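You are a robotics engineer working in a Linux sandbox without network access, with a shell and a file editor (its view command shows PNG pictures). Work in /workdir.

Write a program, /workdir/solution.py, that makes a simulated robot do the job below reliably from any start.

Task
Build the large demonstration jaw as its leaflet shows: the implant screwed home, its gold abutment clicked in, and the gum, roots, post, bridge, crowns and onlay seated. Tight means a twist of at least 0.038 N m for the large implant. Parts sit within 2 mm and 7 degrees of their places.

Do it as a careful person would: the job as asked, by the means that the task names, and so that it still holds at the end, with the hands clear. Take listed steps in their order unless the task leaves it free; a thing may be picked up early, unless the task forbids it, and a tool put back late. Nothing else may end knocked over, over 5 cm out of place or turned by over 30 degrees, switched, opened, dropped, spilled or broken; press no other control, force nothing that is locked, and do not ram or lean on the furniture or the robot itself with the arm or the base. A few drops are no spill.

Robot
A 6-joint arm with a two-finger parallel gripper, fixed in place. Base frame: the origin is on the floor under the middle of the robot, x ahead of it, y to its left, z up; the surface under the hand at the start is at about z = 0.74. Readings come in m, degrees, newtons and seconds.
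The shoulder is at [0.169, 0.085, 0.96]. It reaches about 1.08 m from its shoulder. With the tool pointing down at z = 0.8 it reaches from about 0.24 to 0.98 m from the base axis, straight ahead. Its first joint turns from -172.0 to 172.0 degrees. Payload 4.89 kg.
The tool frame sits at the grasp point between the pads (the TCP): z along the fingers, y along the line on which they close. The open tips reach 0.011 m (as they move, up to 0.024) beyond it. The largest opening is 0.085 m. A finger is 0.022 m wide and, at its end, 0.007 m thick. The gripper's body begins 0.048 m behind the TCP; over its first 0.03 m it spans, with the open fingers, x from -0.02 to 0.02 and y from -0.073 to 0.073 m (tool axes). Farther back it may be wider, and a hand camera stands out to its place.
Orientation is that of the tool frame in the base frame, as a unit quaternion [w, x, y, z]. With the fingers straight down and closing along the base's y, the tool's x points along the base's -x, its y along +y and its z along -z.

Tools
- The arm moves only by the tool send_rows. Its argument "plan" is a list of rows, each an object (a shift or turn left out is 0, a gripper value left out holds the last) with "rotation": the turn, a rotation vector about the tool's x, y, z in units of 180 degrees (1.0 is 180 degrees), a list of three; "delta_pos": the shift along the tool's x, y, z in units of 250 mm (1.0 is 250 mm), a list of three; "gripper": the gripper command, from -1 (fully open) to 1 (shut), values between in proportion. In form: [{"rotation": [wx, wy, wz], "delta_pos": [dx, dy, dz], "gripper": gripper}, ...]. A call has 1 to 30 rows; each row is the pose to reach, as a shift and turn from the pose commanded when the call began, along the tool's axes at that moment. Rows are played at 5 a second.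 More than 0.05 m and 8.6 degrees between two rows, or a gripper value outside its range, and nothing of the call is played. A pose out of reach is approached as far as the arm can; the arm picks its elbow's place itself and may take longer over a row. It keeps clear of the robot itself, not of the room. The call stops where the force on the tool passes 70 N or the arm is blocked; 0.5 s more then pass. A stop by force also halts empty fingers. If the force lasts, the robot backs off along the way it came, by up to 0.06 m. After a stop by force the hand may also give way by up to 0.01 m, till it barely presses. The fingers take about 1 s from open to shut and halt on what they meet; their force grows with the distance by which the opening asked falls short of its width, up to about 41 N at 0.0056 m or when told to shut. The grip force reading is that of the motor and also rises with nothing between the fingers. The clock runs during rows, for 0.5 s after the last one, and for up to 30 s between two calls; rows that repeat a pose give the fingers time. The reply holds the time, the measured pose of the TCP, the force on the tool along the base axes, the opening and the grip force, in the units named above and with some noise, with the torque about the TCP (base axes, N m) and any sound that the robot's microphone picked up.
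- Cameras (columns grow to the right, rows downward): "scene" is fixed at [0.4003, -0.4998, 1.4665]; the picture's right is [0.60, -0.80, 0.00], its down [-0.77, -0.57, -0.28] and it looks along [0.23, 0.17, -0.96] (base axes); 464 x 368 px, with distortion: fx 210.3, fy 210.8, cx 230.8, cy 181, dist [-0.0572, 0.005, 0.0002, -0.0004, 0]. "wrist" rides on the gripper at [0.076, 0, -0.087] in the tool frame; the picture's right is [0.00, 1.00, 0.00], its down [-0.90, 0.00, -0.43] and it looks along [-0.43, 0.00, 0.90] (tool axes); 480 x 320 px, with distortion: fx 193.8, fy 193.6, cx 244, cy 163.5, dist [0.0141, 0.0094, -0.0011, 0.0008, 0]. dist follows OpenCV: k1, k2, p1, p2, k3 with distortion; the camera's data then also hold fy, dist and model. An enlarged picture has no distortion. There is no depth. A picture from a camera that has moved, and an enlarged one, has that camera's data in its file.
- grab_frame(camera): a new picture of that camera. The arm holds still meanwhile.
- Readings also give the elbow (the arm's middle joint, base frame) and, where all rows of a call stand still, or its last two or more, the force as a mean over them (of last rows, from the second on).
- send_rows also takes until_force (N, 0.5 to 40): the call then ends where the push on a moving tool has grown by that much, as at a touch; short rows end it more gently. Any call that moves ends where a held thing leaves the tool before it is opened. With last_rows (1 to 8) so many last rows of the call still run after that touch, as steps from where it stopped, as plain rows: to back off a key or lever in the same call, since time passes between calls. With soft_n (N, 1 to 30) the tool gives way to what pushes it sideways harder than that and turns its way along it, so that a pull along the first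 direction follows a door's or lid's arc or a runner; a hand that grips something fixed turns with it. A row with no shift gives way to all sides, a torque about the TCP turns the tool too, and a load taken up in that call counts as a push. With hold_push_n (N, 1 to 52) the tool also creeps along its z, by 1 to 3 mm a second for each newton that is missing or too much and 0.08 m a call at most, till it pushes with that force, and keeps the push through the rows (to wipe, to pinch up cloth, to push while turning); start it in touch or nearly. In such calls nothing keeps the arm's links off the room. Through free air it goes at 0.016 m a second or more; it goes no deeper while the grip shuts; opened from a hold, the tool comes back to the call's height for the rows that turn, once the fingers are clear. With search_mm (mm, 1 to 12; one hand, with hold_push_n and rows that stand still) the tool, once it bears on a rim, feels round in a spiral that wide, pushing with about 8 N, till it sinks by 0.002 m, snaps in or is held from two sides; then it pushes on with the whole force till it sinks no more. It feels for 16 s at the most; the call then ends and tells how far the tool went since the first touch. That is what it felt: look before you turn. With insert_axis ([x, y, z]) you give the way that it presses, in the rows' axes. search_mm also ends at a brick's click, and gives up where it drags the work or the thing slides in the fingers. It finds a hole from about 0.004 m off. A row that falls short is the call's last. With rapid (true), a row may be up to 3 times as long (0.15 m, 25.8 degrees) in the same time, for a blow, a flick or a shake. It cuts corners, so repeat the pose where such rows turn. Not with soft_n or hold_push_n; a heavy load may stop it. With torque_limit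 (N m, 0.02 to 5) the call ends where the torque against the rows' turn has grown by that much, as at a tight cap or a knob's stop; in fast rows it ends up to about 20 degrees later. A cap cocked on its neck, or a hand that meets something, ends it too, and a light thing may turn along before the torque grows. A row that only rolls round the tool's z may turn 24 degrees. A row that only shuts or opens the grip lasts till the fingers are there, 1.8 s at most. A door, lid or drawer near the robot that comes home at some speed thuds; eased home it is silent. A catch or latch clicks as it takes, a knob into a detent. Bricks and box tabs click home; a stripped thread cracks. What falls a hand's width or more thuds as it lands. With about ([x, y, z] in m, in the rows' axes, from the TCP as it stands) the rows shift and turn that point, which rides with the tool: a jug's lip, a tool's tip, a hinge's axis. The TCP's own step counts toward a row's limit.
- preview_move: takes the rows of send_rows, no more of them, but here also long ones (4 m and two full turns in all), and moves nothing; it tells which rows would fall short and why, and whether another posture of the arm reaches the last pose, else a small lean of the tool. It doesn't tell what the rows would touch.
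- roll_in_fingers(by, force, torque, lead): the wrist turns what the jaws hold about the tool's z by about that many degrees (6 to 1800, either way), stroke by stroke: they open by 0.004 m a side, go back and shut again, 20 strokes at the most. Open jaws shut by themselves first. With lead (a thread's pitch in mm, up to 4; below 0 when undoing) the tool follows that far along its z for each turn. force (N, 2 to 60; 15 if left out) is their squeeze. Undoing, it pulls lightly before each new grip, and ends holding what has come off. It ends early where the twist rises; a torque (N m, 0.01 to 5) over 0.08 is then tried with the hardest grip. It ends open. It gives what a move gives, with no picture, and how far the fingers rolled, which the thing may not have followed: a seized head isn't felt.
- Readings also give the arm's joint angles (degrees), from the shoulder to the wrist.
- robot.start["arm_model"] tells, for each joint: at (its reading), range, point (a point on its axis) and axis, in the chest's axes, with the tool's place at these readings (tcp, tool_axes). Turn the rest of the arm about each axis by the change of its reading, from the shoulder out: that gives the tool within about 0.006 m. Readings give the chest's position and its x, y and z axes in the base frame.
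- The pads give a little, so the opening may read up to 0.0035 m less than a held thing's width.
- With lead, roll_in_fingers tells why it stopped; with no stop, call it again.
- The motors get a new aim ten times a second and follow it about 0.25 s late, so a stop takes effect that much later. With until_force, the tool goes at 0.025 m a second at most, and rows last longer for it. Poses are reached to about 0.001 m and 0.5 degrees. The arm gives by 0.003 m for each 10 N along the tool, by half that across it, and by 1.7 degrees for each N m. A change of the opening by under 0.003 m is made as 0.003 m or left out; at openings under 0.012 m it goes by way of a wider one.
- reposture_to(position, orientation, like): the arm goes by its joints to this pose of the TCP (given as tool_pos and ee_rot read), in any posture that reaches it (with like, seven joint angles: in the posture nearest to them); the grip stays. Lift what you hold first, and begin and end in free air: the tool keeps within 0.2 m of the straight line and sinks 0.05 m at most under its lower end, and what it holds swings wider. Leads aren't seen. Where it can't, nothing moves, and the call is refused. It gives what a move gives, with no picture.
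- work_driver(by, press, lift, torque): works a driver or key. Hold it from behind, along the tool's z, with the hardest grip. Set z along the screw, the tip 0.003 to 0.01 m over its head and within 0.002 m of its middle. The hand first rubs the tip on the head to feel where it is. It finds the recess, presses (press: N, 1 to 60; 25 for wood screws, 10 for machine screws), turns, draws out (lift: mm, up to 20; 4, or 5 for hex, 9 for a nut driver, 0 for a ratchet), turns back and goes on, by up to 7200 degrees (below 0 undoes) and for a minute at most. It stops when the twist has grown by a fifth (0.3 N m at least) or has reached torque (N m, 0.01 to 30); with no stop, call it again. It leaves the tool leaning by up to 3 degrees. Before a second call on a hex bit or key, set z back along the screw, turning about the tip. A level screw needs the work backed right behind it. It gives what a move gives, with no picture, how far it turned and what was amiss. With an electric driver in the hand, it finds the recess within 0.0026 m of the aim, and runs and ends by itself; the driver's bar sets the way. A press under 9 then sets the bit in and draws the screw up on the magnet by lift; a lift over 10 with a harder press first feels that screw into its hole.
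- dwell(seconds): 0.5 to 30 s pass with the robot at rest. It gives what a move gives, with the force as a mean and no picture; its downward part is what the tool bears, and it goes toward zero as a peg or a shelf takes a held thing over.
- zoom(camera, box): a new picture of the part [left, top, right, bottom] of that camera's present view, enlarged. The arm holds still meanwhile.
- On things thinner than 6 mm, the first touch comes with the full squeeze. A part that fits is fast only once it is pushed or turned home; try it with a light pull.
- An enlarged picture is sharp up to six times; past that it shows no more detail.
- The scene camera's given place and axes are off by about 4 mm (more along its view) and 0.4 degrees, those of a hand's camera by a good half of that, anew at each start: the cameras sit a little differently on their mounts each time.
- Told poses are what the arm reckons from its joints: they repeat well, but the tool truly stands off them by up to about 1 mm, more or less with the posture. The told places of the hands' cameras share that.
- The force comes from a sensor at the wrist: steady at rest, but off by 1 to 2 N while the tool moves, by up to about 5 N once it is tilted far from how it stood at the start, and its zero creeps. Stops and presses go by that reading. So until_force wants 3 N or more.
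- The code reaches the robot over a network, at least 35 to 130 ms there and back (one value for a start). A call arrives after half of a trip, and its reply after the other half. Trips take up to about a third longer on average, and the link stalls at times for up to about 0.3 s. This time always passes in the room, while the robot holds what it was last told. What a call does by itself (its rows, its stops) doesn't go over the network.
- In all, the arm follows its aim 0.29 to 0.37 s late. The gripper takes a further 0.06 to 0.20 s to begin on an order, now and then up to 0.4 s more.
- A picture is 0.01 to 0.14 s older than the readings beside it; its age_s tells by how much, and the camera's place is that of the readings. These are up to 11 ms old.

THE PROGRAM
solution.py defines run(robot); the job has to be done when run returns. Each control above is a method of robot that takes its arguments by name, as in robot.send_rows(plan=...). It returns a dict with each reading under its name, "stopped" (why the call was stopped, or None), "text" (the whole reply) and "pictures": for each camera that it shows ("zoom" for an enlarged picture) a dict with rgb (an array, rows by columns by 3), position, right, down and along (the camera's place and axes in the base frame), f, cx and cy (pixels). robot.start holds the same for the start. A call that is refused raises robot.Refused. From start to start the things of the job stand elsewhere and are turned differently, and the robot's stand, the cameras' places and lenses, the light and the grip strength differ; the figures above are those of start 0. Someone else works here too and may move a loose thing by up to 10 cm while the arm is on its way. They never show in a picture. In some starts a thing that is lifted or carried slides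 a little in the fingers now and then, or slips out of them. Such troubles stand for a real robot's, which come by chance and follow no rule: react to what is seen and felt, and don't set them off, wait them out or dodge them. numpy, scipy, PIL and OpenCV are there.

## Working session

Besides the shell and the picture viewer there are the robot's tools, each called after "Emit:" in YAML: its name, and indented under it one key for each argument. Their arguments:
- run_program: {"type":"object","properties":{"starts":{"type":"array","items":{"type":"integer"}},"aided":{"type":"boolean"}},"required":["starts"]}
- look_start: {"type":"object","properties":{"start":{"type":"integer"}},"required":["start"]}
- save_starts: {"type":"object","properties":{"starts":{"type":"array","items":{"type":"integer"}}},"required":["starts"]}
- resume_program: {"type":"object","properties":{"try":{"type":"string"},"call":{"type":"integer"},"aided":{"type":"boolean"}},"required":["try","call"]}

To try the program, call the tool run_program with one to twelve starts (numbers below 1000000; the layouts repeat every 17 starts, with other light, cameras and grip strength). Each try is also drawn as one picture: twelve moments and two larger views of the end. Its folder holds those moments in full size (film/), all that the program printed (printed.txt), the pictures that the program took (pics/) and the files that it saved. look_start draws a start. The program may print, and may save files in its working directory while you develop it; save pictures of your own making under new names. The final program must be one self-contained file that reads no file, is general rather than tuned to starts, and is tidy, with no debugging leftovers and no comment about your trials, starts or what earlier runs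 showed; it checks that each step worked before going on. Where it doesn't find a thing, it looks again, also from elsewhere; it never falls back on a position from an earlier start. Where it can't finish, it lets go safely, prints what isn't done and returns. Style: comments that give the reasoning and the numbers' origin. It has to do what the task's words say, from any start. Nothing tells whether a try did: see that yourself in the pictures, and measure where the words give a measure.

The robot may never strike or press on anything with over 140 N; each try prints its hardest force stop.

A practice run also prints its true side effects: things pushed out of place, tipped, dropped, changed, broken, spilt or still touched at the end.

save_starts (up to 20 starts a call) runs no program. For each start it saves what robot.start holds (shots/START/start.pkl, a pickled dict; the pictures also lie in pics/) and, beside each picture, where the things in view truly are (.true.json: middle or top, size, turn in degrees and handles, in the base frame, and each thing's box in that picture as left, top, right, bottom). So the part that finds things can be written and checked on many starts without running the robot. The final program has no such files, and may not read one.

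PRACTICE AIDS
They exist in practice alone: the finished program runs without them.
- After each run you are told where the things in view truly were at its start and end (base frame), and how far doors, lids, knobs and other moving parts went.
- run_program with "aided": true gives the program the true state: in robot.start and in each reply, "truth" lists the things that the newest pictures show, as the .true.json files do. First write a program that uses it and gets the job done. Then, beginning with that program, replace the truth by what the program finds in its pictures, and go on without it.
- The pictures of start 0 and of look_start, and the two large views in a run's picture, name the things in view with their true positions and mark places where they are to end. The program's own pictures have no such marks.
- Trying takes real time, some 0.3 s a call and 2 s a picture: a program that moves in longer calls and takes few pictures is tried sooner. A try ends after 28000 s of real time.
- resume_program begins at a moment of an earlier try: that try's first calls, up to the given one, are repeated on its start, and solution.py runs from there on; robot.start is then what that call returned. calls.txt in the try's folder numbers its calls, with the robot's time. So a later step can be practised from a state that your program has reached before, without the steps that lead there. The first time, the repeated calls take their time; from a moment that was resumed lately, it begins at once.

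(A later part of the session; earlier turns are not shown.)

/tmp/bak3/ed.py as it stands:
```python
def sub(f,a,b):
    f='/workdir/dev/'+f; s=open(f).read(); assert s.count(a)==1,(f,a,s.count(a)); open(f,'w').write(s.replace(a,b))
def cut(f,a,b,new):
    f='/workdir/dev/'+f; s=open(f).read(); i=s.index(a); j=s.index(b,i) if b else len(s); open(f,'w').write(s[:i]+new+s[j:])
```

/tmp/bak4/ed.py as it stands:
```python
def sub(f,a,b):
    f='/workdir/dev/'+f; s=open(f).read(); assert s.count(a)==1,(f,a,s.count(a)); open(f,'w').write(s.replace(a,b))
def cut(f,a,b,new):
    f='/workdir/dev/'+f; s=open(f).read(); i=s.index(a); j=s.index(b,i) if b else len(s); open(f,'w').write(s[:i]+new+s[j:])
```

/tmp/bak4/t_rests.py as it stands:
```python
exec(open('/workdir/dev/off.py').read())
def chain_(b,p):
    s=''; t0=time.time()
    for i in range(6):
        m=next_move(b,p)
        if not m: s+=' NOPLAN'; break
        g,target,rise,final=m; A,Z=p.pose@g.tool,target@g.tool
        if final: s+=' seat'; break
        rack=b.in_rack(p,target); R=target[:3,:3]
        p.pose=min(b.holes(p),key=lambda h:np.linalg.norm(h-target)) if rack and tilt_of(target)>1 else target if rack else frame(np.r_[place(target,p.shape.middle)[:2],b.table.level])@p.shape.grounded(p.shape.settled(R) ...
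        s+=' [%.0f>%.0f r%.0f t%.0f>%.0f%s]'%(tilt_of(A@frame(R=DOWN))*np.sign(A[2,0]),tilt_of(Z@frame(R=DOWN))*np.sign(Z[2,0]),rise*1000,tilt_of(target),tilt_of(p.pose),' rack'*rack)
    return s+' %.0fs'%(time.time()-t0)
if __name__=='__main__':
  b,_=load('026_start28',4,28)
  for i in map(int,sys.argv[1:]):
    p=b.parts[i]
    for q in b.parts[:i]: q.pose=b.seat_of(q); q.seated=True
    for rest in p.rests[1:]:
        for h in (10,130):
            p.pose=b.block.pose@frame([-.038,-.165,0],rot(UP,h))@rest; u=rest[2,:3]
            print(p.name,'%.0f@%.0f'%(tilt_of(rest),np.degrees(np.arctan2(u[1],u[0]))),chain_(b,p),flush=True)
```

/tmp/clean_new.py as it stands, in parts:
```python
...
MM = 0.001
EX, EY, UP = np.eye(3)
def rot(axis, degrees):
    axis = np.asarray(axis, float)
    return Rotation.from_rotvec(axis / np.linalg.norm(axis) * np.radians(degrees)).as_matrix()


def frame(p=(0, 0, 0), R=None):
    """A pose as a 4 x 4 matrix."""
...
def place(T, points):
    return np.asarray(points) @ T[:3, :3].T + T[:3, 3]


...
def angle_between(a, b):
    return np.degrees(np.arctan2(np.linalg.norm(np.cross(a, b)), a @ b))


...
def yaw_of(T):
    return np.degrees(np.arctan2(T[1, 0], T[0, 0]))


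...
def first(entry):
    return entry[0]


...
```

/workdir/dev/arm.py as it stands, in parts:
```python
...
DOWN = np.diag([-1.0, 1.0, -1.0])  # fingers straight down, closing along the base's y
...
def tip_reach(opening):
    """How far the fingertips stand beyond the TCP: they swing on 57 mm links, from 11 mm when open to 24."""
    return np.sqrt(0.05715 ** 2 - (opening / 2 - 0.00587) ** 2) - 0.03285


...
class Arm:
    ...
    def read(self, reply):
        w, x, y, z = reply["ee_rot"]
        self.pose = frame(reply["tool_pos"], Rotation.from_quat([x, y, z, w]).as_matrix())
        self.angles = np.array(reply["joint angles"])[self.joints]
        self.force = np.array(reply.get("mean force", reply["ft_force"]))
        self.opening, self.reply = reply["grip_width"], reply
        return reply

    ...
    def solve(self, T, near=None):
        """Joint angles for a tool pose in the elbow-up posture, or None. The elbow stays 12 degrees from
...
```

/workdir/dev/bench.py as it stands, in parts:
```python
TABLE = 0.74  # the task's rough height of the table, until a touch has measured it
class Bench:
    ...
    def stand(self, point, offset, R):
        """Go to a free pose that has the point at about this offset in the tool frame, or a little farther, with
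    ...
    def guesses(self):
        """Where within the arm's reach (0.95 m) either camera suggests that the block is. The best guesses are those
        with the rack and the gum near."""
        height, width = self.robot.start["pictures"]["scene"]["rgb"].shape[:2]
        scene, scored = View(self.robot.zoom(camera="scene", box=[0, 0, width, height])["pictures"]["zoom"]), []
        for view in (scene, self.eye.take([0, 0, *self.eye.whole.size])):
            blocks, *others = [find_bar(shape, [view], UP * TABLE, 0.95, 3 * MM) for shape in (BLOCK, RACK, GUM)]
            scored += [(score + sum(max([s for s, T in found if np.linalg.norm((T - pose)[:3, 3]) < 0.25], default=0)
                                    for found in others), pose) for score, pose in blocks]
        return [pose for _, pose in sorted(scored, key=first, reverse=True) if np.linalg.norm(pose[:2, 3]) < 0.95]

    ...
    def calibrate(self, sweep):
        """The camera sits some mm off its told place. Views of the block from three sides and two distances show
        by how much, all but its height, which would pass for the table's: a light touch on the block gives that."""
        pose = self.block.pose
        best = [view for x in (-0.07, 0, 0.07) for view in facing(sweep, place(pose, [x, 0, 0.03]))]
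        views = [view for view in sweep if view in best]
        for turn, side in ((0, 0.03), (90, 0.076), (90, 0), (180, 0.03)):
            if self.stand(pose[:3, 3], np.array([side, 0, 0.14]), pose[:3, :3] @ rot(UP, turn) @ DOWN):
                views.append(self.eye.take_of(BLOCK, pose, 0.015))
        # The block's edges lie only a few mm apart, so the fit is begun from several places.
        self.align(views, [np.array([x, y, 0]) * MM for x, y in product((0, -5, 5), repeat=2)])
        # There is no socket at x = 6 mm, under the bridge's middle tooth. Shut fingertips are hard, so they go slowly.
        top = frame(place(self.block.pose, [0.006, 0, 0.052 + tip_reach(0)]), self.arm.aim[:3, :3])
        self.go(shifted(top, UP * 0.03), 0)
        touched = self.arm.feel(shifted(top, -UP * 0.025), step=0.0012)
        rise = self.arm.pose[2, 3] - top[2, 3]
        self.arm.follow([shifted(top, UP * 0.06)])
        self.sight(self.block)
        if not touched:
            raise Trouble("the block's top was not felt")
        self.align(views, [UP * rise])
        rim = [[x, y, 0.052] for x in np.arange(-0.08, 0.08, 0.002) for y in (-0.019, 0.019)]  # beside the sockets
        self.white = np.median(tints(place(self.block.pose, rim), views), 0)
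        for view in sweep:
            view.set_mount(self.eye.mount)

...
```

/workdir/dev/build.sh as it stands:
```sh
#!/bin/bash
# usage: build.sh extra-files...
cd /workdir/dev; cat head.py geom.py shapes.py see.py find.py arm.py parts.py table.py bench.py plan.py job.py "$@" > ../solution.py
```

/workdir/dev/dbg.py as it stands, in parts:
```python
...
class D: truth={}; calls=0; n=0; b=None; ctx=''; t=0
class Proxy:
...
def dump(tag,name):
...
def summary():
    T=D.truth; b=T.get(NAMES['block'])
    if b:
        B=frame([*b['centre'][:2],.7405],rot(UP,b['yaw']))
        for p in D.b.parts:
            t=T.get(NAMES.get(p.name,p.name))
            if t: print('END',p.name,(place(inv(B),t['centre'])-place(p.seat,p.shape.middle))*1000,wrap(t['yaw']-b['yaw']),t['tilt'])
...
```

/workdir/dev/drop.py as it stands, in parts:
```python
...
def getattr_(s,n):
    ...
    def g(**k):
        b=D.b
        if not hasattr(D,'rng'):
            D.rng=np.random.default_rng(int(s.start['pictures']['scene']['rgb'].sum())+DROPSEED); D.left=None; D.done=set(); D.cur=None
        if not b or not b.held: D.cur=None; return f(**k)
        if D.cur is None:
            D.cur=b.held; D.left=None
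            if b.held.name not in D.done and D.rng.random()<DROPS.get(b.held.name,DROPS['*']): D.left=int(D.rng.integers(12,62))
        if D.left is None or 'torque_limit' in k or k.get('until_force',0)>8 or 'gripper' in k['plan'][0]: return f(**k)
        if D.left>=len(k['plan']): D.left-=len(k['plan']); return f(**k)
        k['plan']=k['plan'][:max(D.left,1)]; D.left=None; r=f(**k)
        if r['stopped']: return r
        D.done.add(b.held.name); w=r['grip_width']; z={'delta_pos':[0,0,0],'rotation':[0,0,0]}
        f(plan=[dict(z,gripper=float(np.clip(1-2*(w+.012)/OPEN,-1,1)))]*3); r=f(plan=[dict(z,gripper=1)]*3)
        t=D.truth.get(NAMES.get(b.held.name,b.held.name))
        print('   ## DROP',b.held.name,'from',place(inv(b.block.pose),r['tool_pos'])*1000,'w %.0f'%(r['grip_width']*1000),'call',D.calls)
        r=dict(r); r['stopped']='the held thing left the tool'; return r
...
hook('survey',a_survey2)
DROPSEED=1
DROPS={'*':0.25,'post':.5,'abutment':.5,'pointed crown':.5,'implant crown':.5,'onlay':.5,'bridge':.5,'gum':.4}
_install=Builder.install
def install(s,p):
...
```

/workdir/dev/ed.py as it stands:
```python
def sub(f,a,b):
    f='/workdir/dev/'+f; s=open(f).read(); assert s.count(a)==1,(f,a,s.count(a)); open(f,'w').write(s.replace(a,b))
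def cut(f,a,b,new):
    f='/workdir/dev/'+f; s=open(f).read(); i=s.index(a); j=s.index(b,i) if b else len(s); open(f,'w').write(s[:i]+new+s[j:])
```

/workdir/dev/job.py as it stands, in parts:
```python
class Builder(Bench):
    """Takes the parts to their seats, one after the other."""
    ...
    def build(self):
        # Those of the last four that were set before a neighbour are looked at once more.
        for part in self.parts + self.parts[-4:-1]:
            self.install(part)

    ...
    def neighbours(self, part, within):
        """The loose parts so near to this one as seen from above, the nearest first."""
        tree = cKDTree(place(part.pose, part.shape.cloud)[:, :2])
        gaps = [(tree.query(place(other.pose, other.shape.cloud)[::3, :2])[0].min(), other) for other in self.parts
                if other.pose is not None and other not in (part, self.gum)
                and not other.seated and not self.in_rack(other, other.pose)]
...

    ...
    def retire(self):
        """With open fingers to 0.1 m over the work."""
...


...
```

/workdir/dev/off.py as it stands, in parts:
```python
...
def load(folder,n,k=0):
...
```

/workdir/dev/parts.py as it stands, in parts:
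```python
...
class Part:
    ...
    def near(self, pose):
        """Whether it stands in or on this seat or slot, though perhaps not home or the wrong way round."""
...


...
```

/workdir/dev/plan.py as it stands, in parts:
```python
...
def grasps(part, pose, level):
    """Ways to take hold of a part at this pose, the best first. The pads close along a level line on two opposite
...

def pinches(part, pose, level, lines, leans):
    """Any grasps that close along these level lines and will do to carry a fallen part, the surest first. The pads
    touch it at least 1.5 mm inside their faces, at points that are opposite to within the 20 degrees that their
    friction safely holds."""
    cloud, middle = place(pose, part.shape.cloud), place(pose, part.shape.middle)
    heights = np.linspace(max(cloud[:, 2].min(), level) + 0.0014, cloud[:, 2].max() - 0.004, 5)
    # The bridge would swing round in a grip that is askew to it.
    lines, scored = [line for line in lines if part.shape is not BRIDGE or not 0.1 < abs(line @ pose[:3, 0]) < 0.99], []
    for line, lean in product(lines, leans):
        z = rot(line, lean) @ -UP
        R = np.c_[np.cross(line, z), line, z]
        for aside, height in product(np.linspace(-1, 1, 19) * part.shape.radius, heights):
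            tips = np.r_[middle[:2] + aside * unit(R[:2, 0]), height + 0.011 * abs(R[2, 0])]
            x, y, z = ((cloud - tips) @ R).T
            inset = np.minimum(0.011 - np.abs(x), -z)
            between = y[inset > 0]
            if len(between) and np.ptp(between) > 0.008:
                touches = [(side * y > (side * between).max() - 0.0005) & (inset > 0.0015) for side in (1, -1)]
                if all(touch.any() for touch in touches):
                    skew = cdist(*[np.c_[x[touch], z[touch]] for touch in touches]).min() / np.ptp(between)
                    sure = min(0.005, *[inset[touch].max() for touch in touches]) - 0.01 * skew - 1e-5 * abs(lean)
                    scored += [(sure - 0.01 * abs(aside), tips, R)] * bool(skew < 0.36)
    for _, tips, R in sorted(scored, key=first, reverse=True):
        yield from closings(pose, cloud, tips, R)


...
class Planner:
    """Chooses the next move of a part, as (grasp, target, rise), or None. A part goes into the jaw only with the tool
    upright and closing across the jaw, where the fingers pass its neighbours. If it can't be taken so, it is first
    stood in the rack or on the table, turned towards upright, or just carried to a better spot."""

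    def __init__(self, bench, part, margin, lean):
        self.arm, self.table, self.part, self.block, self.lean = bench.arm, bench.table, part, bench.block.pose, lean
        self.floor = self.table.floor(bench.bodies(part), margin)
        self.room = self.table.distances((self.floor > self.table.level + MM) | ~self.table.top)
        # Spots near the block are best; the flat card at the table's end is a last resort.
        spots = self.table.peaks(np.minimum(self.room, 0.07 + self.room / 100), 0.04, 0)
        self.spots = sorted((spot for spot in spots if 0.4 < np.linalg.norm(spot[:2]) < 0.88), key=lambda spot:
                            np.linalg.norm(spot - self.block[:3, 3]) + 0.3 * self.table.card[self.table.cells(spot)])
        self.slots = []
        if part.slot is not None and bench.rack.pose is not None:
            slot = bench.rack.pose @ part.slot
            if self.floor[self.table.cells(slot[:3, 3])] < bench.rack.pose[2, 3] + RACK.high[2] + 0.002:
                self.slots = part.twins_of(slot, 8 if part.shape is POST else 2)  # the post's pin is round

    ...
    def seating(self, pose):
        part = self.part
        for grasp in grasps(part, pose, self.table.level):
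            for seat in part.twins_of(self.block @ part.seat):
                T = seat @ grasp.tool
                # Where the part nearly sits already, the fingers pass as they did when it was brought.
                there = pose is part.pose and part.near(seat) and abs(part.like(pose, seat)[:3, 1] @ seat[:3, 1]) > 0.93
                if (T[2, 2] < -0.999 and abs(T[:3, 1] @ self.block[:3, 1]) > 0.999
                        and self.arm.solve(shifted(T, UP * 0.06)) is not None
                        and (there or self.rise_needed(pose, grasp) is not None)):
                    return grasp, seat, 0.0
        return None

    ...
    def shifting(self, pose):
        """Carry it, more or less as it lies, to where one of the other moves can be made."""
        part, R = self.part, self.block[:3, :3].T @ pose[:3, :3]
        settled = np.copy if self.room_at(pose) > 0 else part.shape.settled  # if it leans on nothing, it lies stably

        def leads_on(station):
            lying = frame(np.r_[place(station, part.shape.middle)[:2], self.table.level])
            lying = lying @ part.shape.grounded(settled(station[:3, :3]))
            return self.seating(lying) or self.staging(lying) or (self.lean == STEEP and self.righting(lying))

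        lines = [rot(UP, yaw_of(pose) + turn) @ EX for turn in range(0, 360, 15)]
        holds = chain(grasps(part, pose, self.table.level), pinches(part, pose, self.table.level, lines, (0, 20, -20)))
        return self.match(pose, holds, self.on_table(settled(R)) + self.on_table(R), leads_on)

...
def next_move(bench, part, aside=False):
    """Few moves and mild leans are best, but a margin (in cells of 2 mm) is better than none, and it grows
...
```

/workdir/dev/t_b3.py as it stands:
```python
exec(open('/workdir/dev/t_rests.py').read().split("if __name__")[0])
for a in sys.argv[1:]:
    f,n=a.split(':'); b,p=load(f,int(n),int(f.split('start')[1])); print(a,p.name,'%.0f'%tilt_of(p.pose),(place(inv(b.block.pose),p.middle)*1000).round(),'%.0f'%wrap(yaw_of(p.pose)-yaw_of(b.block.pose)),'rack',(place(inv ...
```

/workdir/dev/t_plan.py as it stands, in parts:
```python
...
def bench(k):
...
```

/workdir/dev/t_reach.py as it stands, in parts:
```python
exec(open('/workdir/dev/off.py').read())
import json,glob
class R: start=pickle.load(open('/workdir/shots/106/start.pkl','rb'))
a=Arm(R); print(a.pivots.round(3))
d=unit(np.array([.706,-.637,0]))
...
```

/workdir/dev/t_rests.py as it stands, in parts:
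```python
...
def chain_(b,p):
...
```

View /workdir/runs/048_start110/film.png

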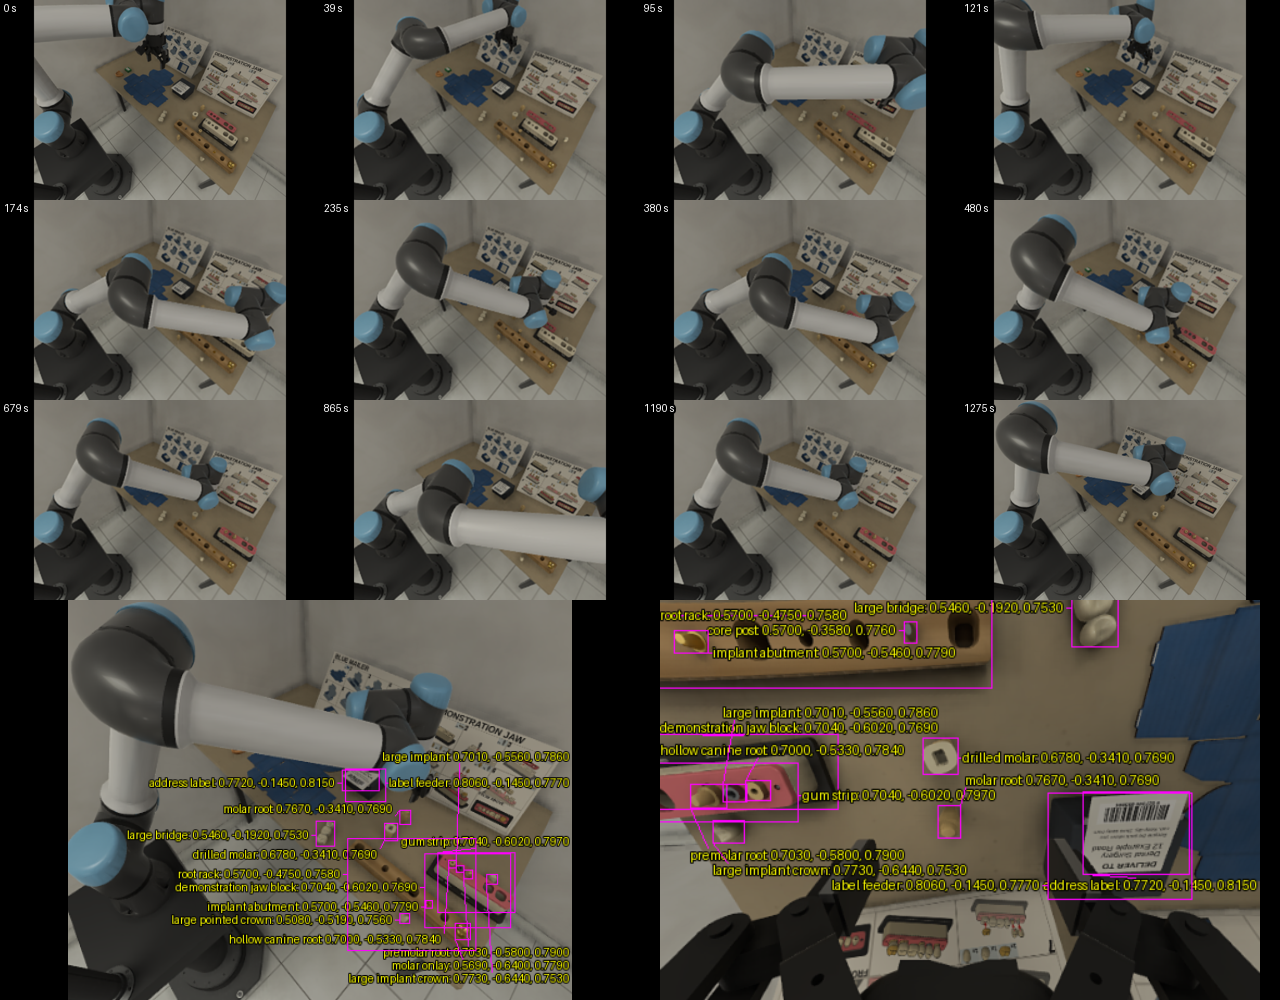

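```bash
cd /workdir/dev; python - <<'E'
exec(open('/workdir/dev/ed.py').read())
sub('plan.py','''    """Chooses the next move of a part, as (grasp, target, rise), or None. A part goes into the jaw only with the tool
    upright and closing across the jaw, where the fingers pass its neighbours. If it can't be taken so, it is first
    stood in the rack or on the table, turned towards upright, or just carried to a better spot."""
''','''    """Chooses the next move of a part, as (grasp, target, rise), or None. A part goes into the jaw only with the tool
    closing across the jaw, where the fingers pass its neighbours. If it can't be taken so, it is first stood in the
    rack or on the table, turned towards upright, or just carried to a better spot."""
''')
sub('plan.py','''        self.slots = []
        if part.slot''','''        # At the seat the tool is upright, unless that is out of reach: leaning by 24 degrees, it gets 70 mm farther.
        upright = self.block @ part.seat @ frame(UP * (part.grip + 0.085), DOWN)
        self.seat_lean = 25 if self.arm.solve(upright) is None else 2.5
        self.slots = []
        if part.slot''')
sub('plan.py','''                if (T[2, 2] < -0.999 and abs(T[:3, 1] @ self.block[:3, 1]) > 0.999
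''','''                if (angle_between(T[:3, 2], -UP) < self.seat_lean and abs(T[:3, 1] @ self.block[:3, 1]) > 0.999
''')
sub('bench.py','''        top = frame(place(self.block.pose, [0.006, 0, 0.052 + tip_reach(0)]), self.arm.aim[:3, :3])
''','''        point = place(self.block.pose, [0.006, 0, 0.052])
        self.stand(point, UP * 0.1, pose[:3, :3] @ rot(UP, 180) @ DOWN)
        R = self.arm.aim[:3, :3]  # if it has to lean, a corner of the tips (22 by 14 mm) touches first
        top = frame(point + UP * (np.abs(R[2, :2]) @ [0.011, 0.007]) - R[:, 2] * tip_reach(0), R)
''')
sub('bench.py','''"""Where within the arm's reach (0.95 m) either camera suggests that the block is. The best guesses are those
        with the rack and the gum near."""''','''"""Where within the arm's reach (1 m) either camera suggests that the block is. The best guesses are those
        with the rack and the gum near."""''')
sub('bench.py','UP * TABLE, 0.95, 3 * MM)','UP * TABLE, 1.0, 3 * MM)')
sub('bench.py','np.linalg.norm(pose[:2, 3]) < 0.95]','np.linalg.norm(pose[:2, 3]) < 1.0]')
E
cat > res0.py <<'E'

# ---- development: begin afresh at a moment of an earlier try ----
def run(robot):
    D.t0=time.time(); D.file=open('replies.txt','w',buffering=1); D.log=[]; D.truth={}; D.calls=D.n=0; D.b=None
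    P=Proxy(robot); P.start=pickle.load(open('/workdir/shots/%s/start.pkl'%open('/workdir/dev/res0.txt').read().strip(),'rb'))
    b=Builder(P); b.arm.read(P.dwell(seconds=0.5)); b.arm.aim=b.arm.pose
    try: b.build(); b.retire()
    except Exception: print(traceback.format_exc())
    summary(); pickle.dump(D.log,open('log.pkl','wb')); print(' '*3000)
E
echo 110 > res0.txt; ./build.sh dbg.py res0.py; sed -n 40,62p ../runs/048_start110/calls.txt | tr '\n' ';'; sed -n 1,12p find.py | cut -c1-150; grep -n "def find_bar" -A32 find.py
```

```text
40 54.2 s zoom;41 57.8 s send_rows;42 57.9 s zoom;43 59.5 s send_rows;44 59.6 s zoom;45 63.2 s send_rows;46 63.2 s zoom;47 67.2 s send_rows;48 72.0 s send_rows;49 73.4 s send_rows;50 74.7 s send_rows;51 74.8 s zoom;52 75.0 s zoom;53 75.1 s zoom;54 94.7 s send_rows;55 99.8 s send_rows;56 99.9 s zoom;57 100.0 s zoom;58 102.2 s send_rows;59 102.2 s zoom;60 102.3 s zoom;61 104.5 s send_rows;62 104.6 s zoom;

def find_bar(shape, views, centre, span, cell=2 * MM):
    """Likely poses of the block, the rack or the gum within the span around a point of the table, best first.
    The pictures are redrawn as from straight above at the level of its upper face, where that face has its
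    true form, and that form is tried at every place and heading."""
    level = shape.points[-1, 2]  # the last points are a rim's
    steps = np.arange(-span, span, cell)
    grid = centre + np.dstack([*np.meshgrid(steps, steps), np.full((len(steps),) * 2, level)])
    edges, seen = 0, 0
    for view in views:
        pixels = view.project(grid)[0]
3:def find_bar(shape, views, centre, span, cell=2 * MM):
4-    """Likely poses of the block, the rack or the gum within the span around a point of the table, best first.
5-    The pictures are redrawn as from straight above at the level of its upper face, where that face has its
6-    true form, and that form is tried at every place and heading."""
7-    level = shape.points[-1, 2]  # the last points are a rim's
8-    steps = np.arange(-span, span, cell)
9-    grid = centre + np.dstack([*np.meshgrid(steps, steps), np.full((len(steps),) * 2, level)])
10-    edges, seen = 0, 0
11-    for view in views:
12-        pixels = view.project(grid)[0]
13-        valid = view.inside(pixels, 4)
14-        if valid.sum() > 500:
15-            size = view.f * cell / (view.eye[2] - centre[2])
16-            picture = sample(cv2.GaussianBlur(view.rgb, (0, 0), 0.4 * size), np.clip(pixels, 0, view.size - 1))
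17-            edges, seen = edges + directions(edge_tensor(picture, valid), 0.5) * valid[..., None], seen + valid
18-    if not np.any(seen):
19-        return []
20-    edges = cv2.split((edges / np.maximum(seen, 1)[..., None]).astype(np.float32))
21-    above = View({"rgb": np.zeros((3000, 3000, 0)), "f": 1e5, "cx": 1500, "cy": 1500}, frame([0, 0, 15], rot(EX, 180)))
22-    points, _, normals = outline(shape, np.eye(4), above, count=500)
23-    top = np.abs(points[:, 2] - level) < 1.5 * MM
24-    points, normals = points[top, :2] @ [1, 1j], normals[top] @ [1, -1j]
25-    half, peaks = int(shape.radius / cell) + 2, []
26-    for heading in np.arange(0, 2 * np.pi, 2.5 * cell / shape.radius):
27-        turn = np.exp(1j * heading)
28-        stencil = np.zeros((2 * half + 1,) * 2, complex)
29-        at = np.round(points * turn / cell) + half * (1 + 1j)
30-        np.add.at(stencil, (at.imag.astype(int), at.real.astype(int)), (normals * turn) ** 2 / len(points))
31-        score = sum(cv2.filter2D(edge, -1, part.astype(np.float32), borderType=cv2.BORDER_CONSTANT)
32-                    for edge, part in zip(edges, (stencil.real, stencil.imag)))
33-        row, column = np.unravel_index(score.argmax(), score.shape)
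34-        peaks.append((score.max(), frame(grid[row, column] - UP * level, rot(UP, np.degrees(heading)))))
35-    return distinct(peaks, shape, 4)
```

Emit:
save_starts:
  starts: [110]

```text
shots/110: start.pkl, pics/000_scene.true.json, pics/000_wrist.true.json
```

Emit:
resume_program:
  try: "048_start110"
  call: 53
  aided: true

```text
start 110: the program ran to its end; ended at 1492 s after 781 calls; force stops 0; side effects: none; picture: runs/050_start110/film.png
truly, at the start (base frame, m): demonstration jaw block middle [0.692, -0.504, 0.769], turned -88.0 degrees; gum strip middle [0.785, -0.475, 0.745], turned -90.0 degrees; hollow canine root middle [0.615, -0.425, 0.763], turned -117.0 degrees; premolar root middle [0.501, -0.359, 0.769], turned 138.0 degrees; molar root middle [0.767, -0.341, 0.769], turned 177.0 degrees; drilled molar middle [0.678, -0.341, 0.769], turned -163.0 degrees; core post middle [0.57, -0.358, 0.776], turned -90.0 degrees; molar onlay middle [0.569, -0.64, 0.779], turned -90.0 degrees; large bridge middle [0.546, -0.192, 0.753], turned -162.0 degrees; large pointed crown middle [0.508, -0.519, 0.756], turned -79.0 degrees; large implant crown middle [0.773, -0.644, 0.753], turned 95.0 degrees; large implant middle [0.849, -0.459, 0.747], turned 136.0 degrees; implant abutment middle [0.57, -0.546, 0.779], turned -90.0 degrees; address label middle [0.772, -0.145, 0.815], turned -90.0 degrees; blue mailer right inner wall middle [0.63, -0.087, 0.741], turned to 0.0 degrees (shut 90.0, open 0.0); blue mailer right wall top middle [0.63, -0.055, 0.741], turned to 0.0 degrees (shut 90.0, open 0.0)
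truly, at the end (base frame, m): demonstration jaw block middle [0.704, -0.602, 0.769], turned -87.0 degrees; gum strip middle [0.704, -0.602, 0.797], turned -87.0 degrees; hollow canine root middle [0.7, -0.532, 0.784], turned 93.0 degrees; premolar root middle [0.703, -0.58, 0.79], turned -87.0 degrees; molar root middle [0.707, -0.637, 0.79], turned 93.0 degrees; drilled molar middle [0.708, -0.67, 0.79], turned -87.0 degrees; molar onlay middle [0.569, -0.64, 0.779], turned -90.0 degrees; large bridge middle [0.705, -0.611, 0.82], turned -86.0 degrees; large pointed crown middle [0.701, -0.532, 0.822], turned -87.0 degrees; large implant crown middle [0.773, -0.614, 0.75], turned -89.0 degrees; implant abutment middle [0.701, -0.556, 0.81], turned -87.0 degrees; root rack middle [0.57, -0.475, 0.758], turned -90.0 degrees; demonstration jaw leaflet middle [1.024, -0.401, 0.873], turned -82.0 degrees
truly, parts that move: blue mailer right inner wall turns from 90 (shut) to 0 (open) degrees: 0 at the start, 0 to 0 on the way, 0 at the end; blue mailer right wall top turns from 90 (shut) to 0 (open) degrees: 0 at the start, 0 to 0 on the way, 0 at the end; blue mailer right front ear turns from 90 (shut) to 0 (open) degrees: -0 at the start, -0 to -0 on the way, -0 at the end; blue mailer right back ear turns from 90 (shut) to 0 (open) degrees: 0 at the start, 0 to 0 on the way, 0 at the end; blue mailer right lid wing turns from 90 (shut) to 0 (open) degrees: 0 at the start, 0 to 0 on the way, 0 at the end; blue mailer front wall turns from 90 (shut) to 0 (open) degrees: 0 at the start, 0 to 0 on the way, 0 at the end; blue mailer right outer wall turns from 90 (shut) to 0 (open) degrees: -0 at the start, -0 to -0 on the way, -0 at the end
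```

```bash
cd /workdir; cut -c1-170 runs/050_start110/printed.txt | grep -v "^ *$" | grep -v "glance\|sight\|END" | sed -n '1,1p;24,110p'
```

```text
survey 90 #2 mount [ 1.7  1.1 -2.2] level 740.09 []
 inspect gum ['64/65', '32/33'] seat [-0.2 -0.   0.4] 0.7 err [0.1 0.7 0.2] yaw 0 tilt 0/1 call 195
== gum True call 195 t 498 real 445
 inspect canine root ['81/81'] [-181.3  -79.4   23.2] err [-0.1  0.2  0.3] yaw 179 tilt 0/0 call 201
  hold 19.2 of 19.7 lean 0 call 207
  in hand ['91/91/91'] [ 0.3 -0.1  0.2] [ 0.4  0.3 -0. ] err [ 0.1 -0.5 -0.3] yaw -180 tilt 1/0
  lower True [0.1 0.2 4.5] short 4.2 [ 0.1 -0.4  0.1] call 214
 inspect canine root ['90/90'] seat [0.  0.5 0.3] 0.3 err [0.6 0.1 0.4] yaw 180 tilt 0/0 call 223
== canine root True call 223 t 546 real 482
 inspect premolar root ['81/81'] [-253.1 -189.1   29.8] err [ 0.3 -0.3  0.9] yaw -0 tilt 0/0 call 229
  hold 21.1 of 21.7 lean 0 call 234
  in hand ['84/85/85'] [0.  0.  0.2] [-0.1  0.1  0. ] err [ 0.3  0.1 -0.2] yaw -0 tilt 0/0
  lower True [0.4 0.1 5.1] short 5.1 [ 0.1 -0.7  0. ] call 241
 inspect premolar root ['85/85'] seat [-0.5 -0.1 -0.2] 0.2 err [0.1 0.7 0.5] yaw 0 tilt 0/0 call 250
== premolar root True call 250 t 586 real 507
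 inspect molar root ['79/79'] [-256.7   76.6   30.1] err [-0.2 -0.3  1.2] yaw -1 tilt 0/0 call 257
  hold 25.7 of 26.2 lean 12 call 263
  in hand ['71/71/71'] [ 0.1 -0.   0. ] [-0.   0.4 -0. ] err [-0.3  0.5  0.2] yaw -0 tilt 0/1
  lower True [ 0.1 -0.4  7.9] short 7.4 [ 0.   0.6 -0.7] call 271
 inspect molar root ['73/73'] seat [-0.9  0.4  0.2] 1.3 err [0.6 0.3 0.9] yaw 0 tilt 0/1 call 280
== molar root True call 280 t 643 real 539
 inspect drilled molar ['79/78', '68/68'] [-262.7  -11.6   29.8] err [0.1 0.5 0.9] yaw 1 tilt 0/0 call 286
  hold 31.7 of 32.8 lean 12 call 292
  in hand ['66/66/66'] [ 0.2 -0.1  0. ] [ 0.1  0.7 -0. ] err [-0.3 -0.1  0.3] yaw 0 tilt 1/1
  lower True [0.3 0.5 0.3] short 0.0 [-0.5  1.7  3. ] call 299
 inspect drilled molar ['73/73', '61/57'] seat [-0.1  0.5  0.3] 0.5 err [ 0.2 -0.3  1. ] yaw 1 tilt 0/0 call 308
== drilled molar True call 308 t 687 real 567
 inspect post ['90/90'] [-251.5 -120.4   36.4] err [-0.2  0.6  0.5] yaw 1 tilt 0/0 call 314
  hold 12.7 of 12.4 lean 0 call 320
  in hand ['91/90/89'] [ 0.3 -0.2 -0. ] [-0.1  0.3  0. ] err [ 0.1 -0.3  0.4] yaw 0 tilt 0/1
  lower True [0.4 0.3 0.3] short 0.0 [-0.3  0.   0.6] call 327
 inspect post ['86/86'] seat [0.3 0.2 0.1] 0.5 err [ 0.5 -0.3  0.4] yaw -0 tilt 0/0 call 336
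== post True call 336 t 731 real 594
 inspect abutment ['91/91'] [ -63.2 -130.9   39.3] err [-0.1  0.   0.4] yaw 0 tilt 0/0 call 342
  hold 10.8 of 10.7 lean 0 call 348
  in hand ['95/95/95'] [-0.1  0.1 -0. ] [ 0.1 -0.2 -0. ] err [ 0.8 -0.6  0.3] yaw 0 tilt 1/0
  lower True [ 0.2 -0.1  0.7] short 0.0 [-0.1 -0.1  0. ] call 355
   ## 358 send_rows stopped in row 5: the force on the tool changed by as much as was asked; the commanded pose now lies on the row's line, as far along as the tool got [
   click -0.6
 inspect abutment ['92/92'] seat [-0.4 -0.  -0.2] 0.0 err [0.7 0.3 0.9] yaw 0 tilt 0/0 call 367
== abutment True call 367 t 772 real 624
 inspect bridge ['77/77', '27/28'] [-417.2 -135.5   12.4] err [ 0.1 -0.6 -0.5] yaw -1 tilt 0/0 call 373
  hold 30.7 of 31.2 lean 0 call 379
  in hand ['70/70/70'] [ 0.3 -0.1  0.1] [0.  0.4 0.2] err [ 0.6 -0.5 -1.1] yaw -0 tilt 0/0
  lower True [-0.3  0.  -0.1] short 0.0 [0.1 0.  0.8] call 386
 inspect bridge ['68/68', '27/26'] seat [-0.5  0.3  0.2] 0.3 err [ 0.3  0.2 -0.3] yaw -1 tilt 0/0 call 395
== bridge True call 395 t 815 real 653
 inspect pointed crown ['83/83', '58/61'] [ -93.5 -191.2   15.6] err [ 0.  -0.5 -0.3] yaw 1 tilt 0/0 call 401
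  hold 24.7 of 25.0 lean 0 call 407
  in hand ['80/80/81'] [-0.1  0.2 -0.2] [-0.2 -0.5  0.1] err [0.5 0.1 0.8] yaw 0 tilt 0/0
  lower True [ 0.5  0.  -0.1] short 0.0 [-0.4  0.2  0.6] call 414
 inspect pointed crown ['84/84', '57/59'] seat [ 0.2 -0.4 -0. ] 0.6 err [-0.2 -0.   0.8] yaw 0 tilt 0/1 call 423
== pointed crown True call 423 t 856 real 681
 inspect implant crown ['88/87', '79/78'] [46.2 66.7 13.6] err [ 0.2 -0.2  0.7] yaw 0 tilt 0/1 call 429
  plan implant crown (array([-160.3,  -45.2,    0.2]), '1') 6s
   ## MOVED large implant crown [ 1. 29. -3.] tilt 109 call 436
  hold 34.1 of 18.4 lean 20 call 436
implant crown: the fingers did not close on the implant crown
survey 474 #3 mount [ 1.7  1.1 -2.2] level 740.09 []
 inspect implant crown ['52/54', '49/50', '75/82', '68/74', '80/82', '74/74'] [15.7 67.9 10.2] err [-0.1  0.4  0.3] yaw -9 tilt 110/110 call 480
  plan implant crown None 17s
implant crown: there is no way to take hold of it
survey 517 #4 mount [ 1.7  1.1 -2.2] level 740.09 []
 inspect implant crown ['48/53', '50/52', '69/82', '67/76', '80/82', '76/76'] [15.9 67.6  9.6] err [-0.3  0.2 -0.3] yaw -13 tilt 110/110 call 523
  plan implant crown None 13s
implant crown: there is no way to take hold of it
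survey 560 #5 mount [ 1.7  1.1 -2.2] level 740.09 []
 inspect implant crown ['41/48', '41/53', '74/79', '73/76', '78/79', '75/76'] [16.4 67.9 10.8] err [ 0.  -0.1  0.8] yaw 7 tilt 110/112 call 566
  plan implant crown None 18s
implant crown: there is no way to take hold of it
survey 603 #6 mount [ 1.7  1.1 -2.2] level 740.09 []
 inspect implant crown ['46/48', '41/50', '75/77', '71/74', '77/77', '74/74'] [16.1 68.6  9.6] err [ 0.5  0.1 -0.3] yaw 4 tilt 110/111 call 609
  plan implant crown None 16s
implant crown: there is no way to take hold of it
survey 646 #7 mount [ 1.7  1.1 -2.2] level 740.09 []
 inspect implant crown ['52/49', '47/47', '76/81', '71/75', '81/82', '75/75'] [15.9 67.7 10.1] err [-0.2  0.3  0.2] yaw -9 tilt 110/110 call 652
  plan implant crown None 12s
implant crown: there is no way to take hold of it
survey 689 #8 mount [ 1.7  1.1 -2.2] level 740.09 []
 inspect implant crown ['44/51', '49/49', '71/76', '74/83', '83/83', '76/76'] [15.9 67.7  9.8] err [-0.1  0.3 -0.1] yaw -2 tilt 110/110 call 695
  plan implant crown None 18s
implant crown: there is no way to take hold of it
survey 732 #9 mount [ 1.7  1.1 -2.2] level 740.09 []
 inspect implant crown ['39/45', '43/50', '73/76', '79/80', '75/76', '80/80'] [15.9 68.2 10.1] err [0.2 0.3 0.2] yaw 4 tilt 110/110 call 738
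  plan implant crown None 14s
implant crown: there is no way to take hold of it
survey 775 #10 mount [ 1.7  1.1 -2.2] level 740.09 []
 inspect implant crown ['48/47', '44/47', '75/82', '71/75', '83/82', '74/76'] [15.6 67.9 10.1] err [-0.1  0.2  0.2] yaw -2 tilt 110/110 call 781
```

```bash
cd /workdir; awk '($1>=429&&$1<=437)' runs/050_start110/replies.txt | cut -c1-200; grep -A4 "call 429" runs/050_start110/printed.txt | cut -c1-200; ls runs/050_start110/ | grep -i "implant_crown\|noplan" | head -20
```

```text
430 send_rows 2 {} [ 765.5 -610.3  874.9] F [-0.2, 0.0, -0.8] M [-0.04, -0.05, -0.01] w 85.2 
431 send_rows 18 {} [ 778.7 -644.1  836.7] F [0.6, 0.4, -0.4] M [-0.06, 0.03, -0.04] w 34.1 
433 send_rows 2 {'until_force': 4} [ 778.7 -644.1  836.8] F [0.6, 0.5, -0.6] M [-0.09, 0.04, -0.03] w 34.1 
434 send_rows 15 {'until_force': 4} [ 778.  -643.8  784.4] F [0.3, 0.0, -0.2] M [-0.03, 0.01, 0.0] w 34.1 
435 send_rows 3 {} [ 778.4 -644.3  791.3] F [-0.1, 0.9, 8.8] M [-0.07, 0.0, -0.03] w 0.0 
436 send_rows 3 {} [ 778.4 -644.3  791.7] F [0.2, 0.3, -0.9] M [-0.09, -0.02, -0.02] w 34.1 
437 send_rows 3 {} [ 778.2 -644.1  836.3] F [0.0, 0.4, -1.3] M [-0.09, -0.07, -0.03] w 34.1 
 inspect implant crown ['88/87', '79/78'] [46.2 66.7 13.6] err [ 0.2 -0.2  0.7] yaw 0 tilt 0/1 call 429
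  plan implant crown (array([-160.3,  -45.2,    0.2]), '1') 6s
  glance implant crown ['90'] [-0.5  0.6  0. ] 0.30
   ## MOVED large implant crown [ 1. 29. -3.] tilt 109 call 436
  hold 34.1 of 18.4 lean 20 call 436
noplan10.pkl
noplan11.pkl
noplan4.pkl
noplan5.pkl
noplan6.pkl
noplan7.pkl
noplan8.pkl
noplan9.pkl
v069_inspect_implant_crown.jpg
v070_glance_implant_crown.jpg
v071_inspect_implant_crown.jpg
v072_inspect_implant_crown.jpg
v073_inspect_implant_crown.jpg
v074_inspect_implant_crown.jpg
v075_inspect_implant_crown.jpg
v076_inspect_implant_crown.jpg
v077_inspect_implant_crown.jpg
v078_inspect_implant_crown.jpg
```

```bash
cd /workdir/dev; export OMP_NUM_THREADS=1 OPENBLAS_NUM_THREADS=1; python - <<'E'
exec(open('/workdir/dev/ed.py').read())
sub('plan.py','''        lines = [rot(UP, yaw_of(pose) + turn) @ EX for turn in range(0, 360, 15)]
        holds = chain(grasps(part, pose, self.table.level), pinches(part, pose, self.table.level, lines, (0, 20, -20)))
''','''        lines, level = [rot(UP, yaw_of(pose) + turn) @ EX for turn in range(0, 360, 15)], self.table.level
        holds = chain(grasps(part, pose, level), pinches(part, pose, level, lines, range(-30, 31, 10)))
''')
E
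cat > t_b4.py <<'E'
exec(open('/workdir/dev/t_rests.py').read().split("if __name__")[0])
b,p=load('050_start110',4,110)
if sys.argv[1]=='1': p.pose=b.block.pose@frame([.0462,.0667,0],rot(UP,95+87))
t0=time.time(); m=next_move(b,p); print(time.time()-t0)
if m:
    T=p.pose@m[0].tool; print('tips',(place(T,UP*tip_reach(m[0].width))[2]-b.table.level)*1000,'w',m[0].width,'line',b.block.pose[:3,:3].T@T[:3,1],'z',b.block.pose[:3,:3].T@T[:3,2])
print(chain_(b,p))
E
python t_b4.py 0 & python t_b4.py 1; wait
```

```text
12.10129976272583
tips 21.436648334397624 w 0.01839944141077622 line [ 0.97 -0.22 -0.  ] z [ 0.08  0.33 -0.94]
 [20>20 r0 t0>0] seat 12s
22.413641929626465
tips 3.310129954336327 w 0.02912048617218222 line [ 0.98 -0.2  -0.  ] z [ 0.03  0.17 -0.98]
 [10>10 r0 t110>96] [-14>68 r0 t14>0] seat 46s
```

```bash
cd /workdir/dev; export OMP_NUM_THREADS=1 OPENBLAS_NUM_THREADS=1; python - <<'E'
exec(open('/workdir/dev/ed.py').read())
sub('plan.py','''def pinches(part, pose, level, lines, leans):
    """Any grasps that close along these level lines and will do to carry a fallen part, the surest first. The pads
    touch it at least 1.5 mm inside their faces, at points that are opposite to within the 20 degrees that their
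    friction safely holds."""
''','''def pinches(part, pose, level, lines, leans, inside=0.0015):
    """Any grasps that close along these level lines and will do to carry a fallen part, the surest first. The pads
    touch it at least so far inside their faces, at points that are opposite to within the 20 degrees that their
    friction safely holds."""
''')
sub('plan.py','(inset > 0.0015) for side','(inset > inside) for side')
sub('plan.py','''        holds = chain(grasps(part, pose, level), pinches(part, pose, level, lines, range(-30, 31, 10)))
''','''        inside = 0.003 if self.margin else 0.0015  # a pinch by the pads' very edges may squeeze it out: that comes last
        holds = chain(grasps(part, pose, level), pinches(part, pose, level, lines, range(-30, 31, 10), inside))
''')
sub('plan.py','''        self.arm, self.table, self.part, self.block, self.lean = bench.arm, bench.table, part, bench.block.pose, lean
''','''        self.arm, self.table, self.block = bench.arm, bench.table, bench.block.pose
        self.part, self.margin, self.lean = part, margin, lean
''')
E
python t_b4.py 0 & python t_b4.py 1; wait; python t_b3.py 029_start40:11 029_start43:17 & python t_b3.py 027_start37:6 045_start106:1; wait
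```

```text
11.829884052276611
tips 6.899999999999906 w 0.029115260099325416 line [-0.44 -0.9  -0.  ] z [ 0.45 -0.22 -0.87]
 [30>30 r0 t110>96] [-14>68 r0 t14>0] seat 34s
40.500606298446655
tips 16.011839415125962 w 0.021048092825292276 line [1.   0.03 0.  ] z [-0.01  0.34 -0.94]
 [20>20 r0 t0>0] seat 37s
029_start40:11 bridge 79 [-18. -68.  16.] 21 rack [   4. -119.   18.]  [20>20 r0 t79>77] [14>63 r0 t28>0] seat 4s
029_start43:17 bridge 176 [-41. -58.  14.] -5 rack [ -15. -102.   18.]  [-35>36 r2 t110>94] [-42>31 r0 t21>0] seat 12s
027_start37:6 bridge 98 [-50. 144.  16.] -132 rack [   9. -118.   18.]  [-0>-0 r0 t98>94] [42>-31 r0 t21>0] seat 17s
045_start106:1 bridge 176 [-107.   82.   14.] -75 rack [  27. -125.   18.]  [3>2 r0 t178>178] [35>-38 r1 t106>94] [-21>38 r1 t35>0] seat 98s
```

```bash
cd /workdir/dev; python - <<'E'
exec(open('/workdir/dev/ed.py').read())
sub('drop.py','''DROPSEED=1
DROPS={'*':0.25,'post':.5,'abutment':.5,'pointed crown':.5,'implant crown':.5,'onlay':.5,'bridge':.5,'gum':.4}
''','''import json
DROPSEED,DROPS=json.load(open('/workdir/dev/drop.json'))
''')
sub('drop.py','''D.left=int(D.rng.integers(12,62))''','''D.left=int(D.rng.integers(16,56))''')
E
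echo '[2,{"*":0.25,"post":0.35,"abutment":0.35,"pointed crown":0.35,"implant crown":0.35,"onlay":0.35,"bridge":0.9,"gum":0.3}]' > drop.json; ./build.sh dbg.py drop.py; grep -h "left the tool" ../runs/0[34]*/printed.txt | grep -o "^[a-z ]*: the arm was stopped on its way (stopped in row [0-9]*" | sed 's/: the arm.*row//' | sort | uniq -c | sort -rn | tr '\n' ';'
```

```text
      1 pointed crown 7;      1 pointed crown 5;      1 implant crown 7;      1 implant crown 20;      1 implant 5;      1 gum 3;      1 drilled molar 8;      1 canine root 11;      1 bridge 6;      1 bridge 5;      1 bridge 2;
```

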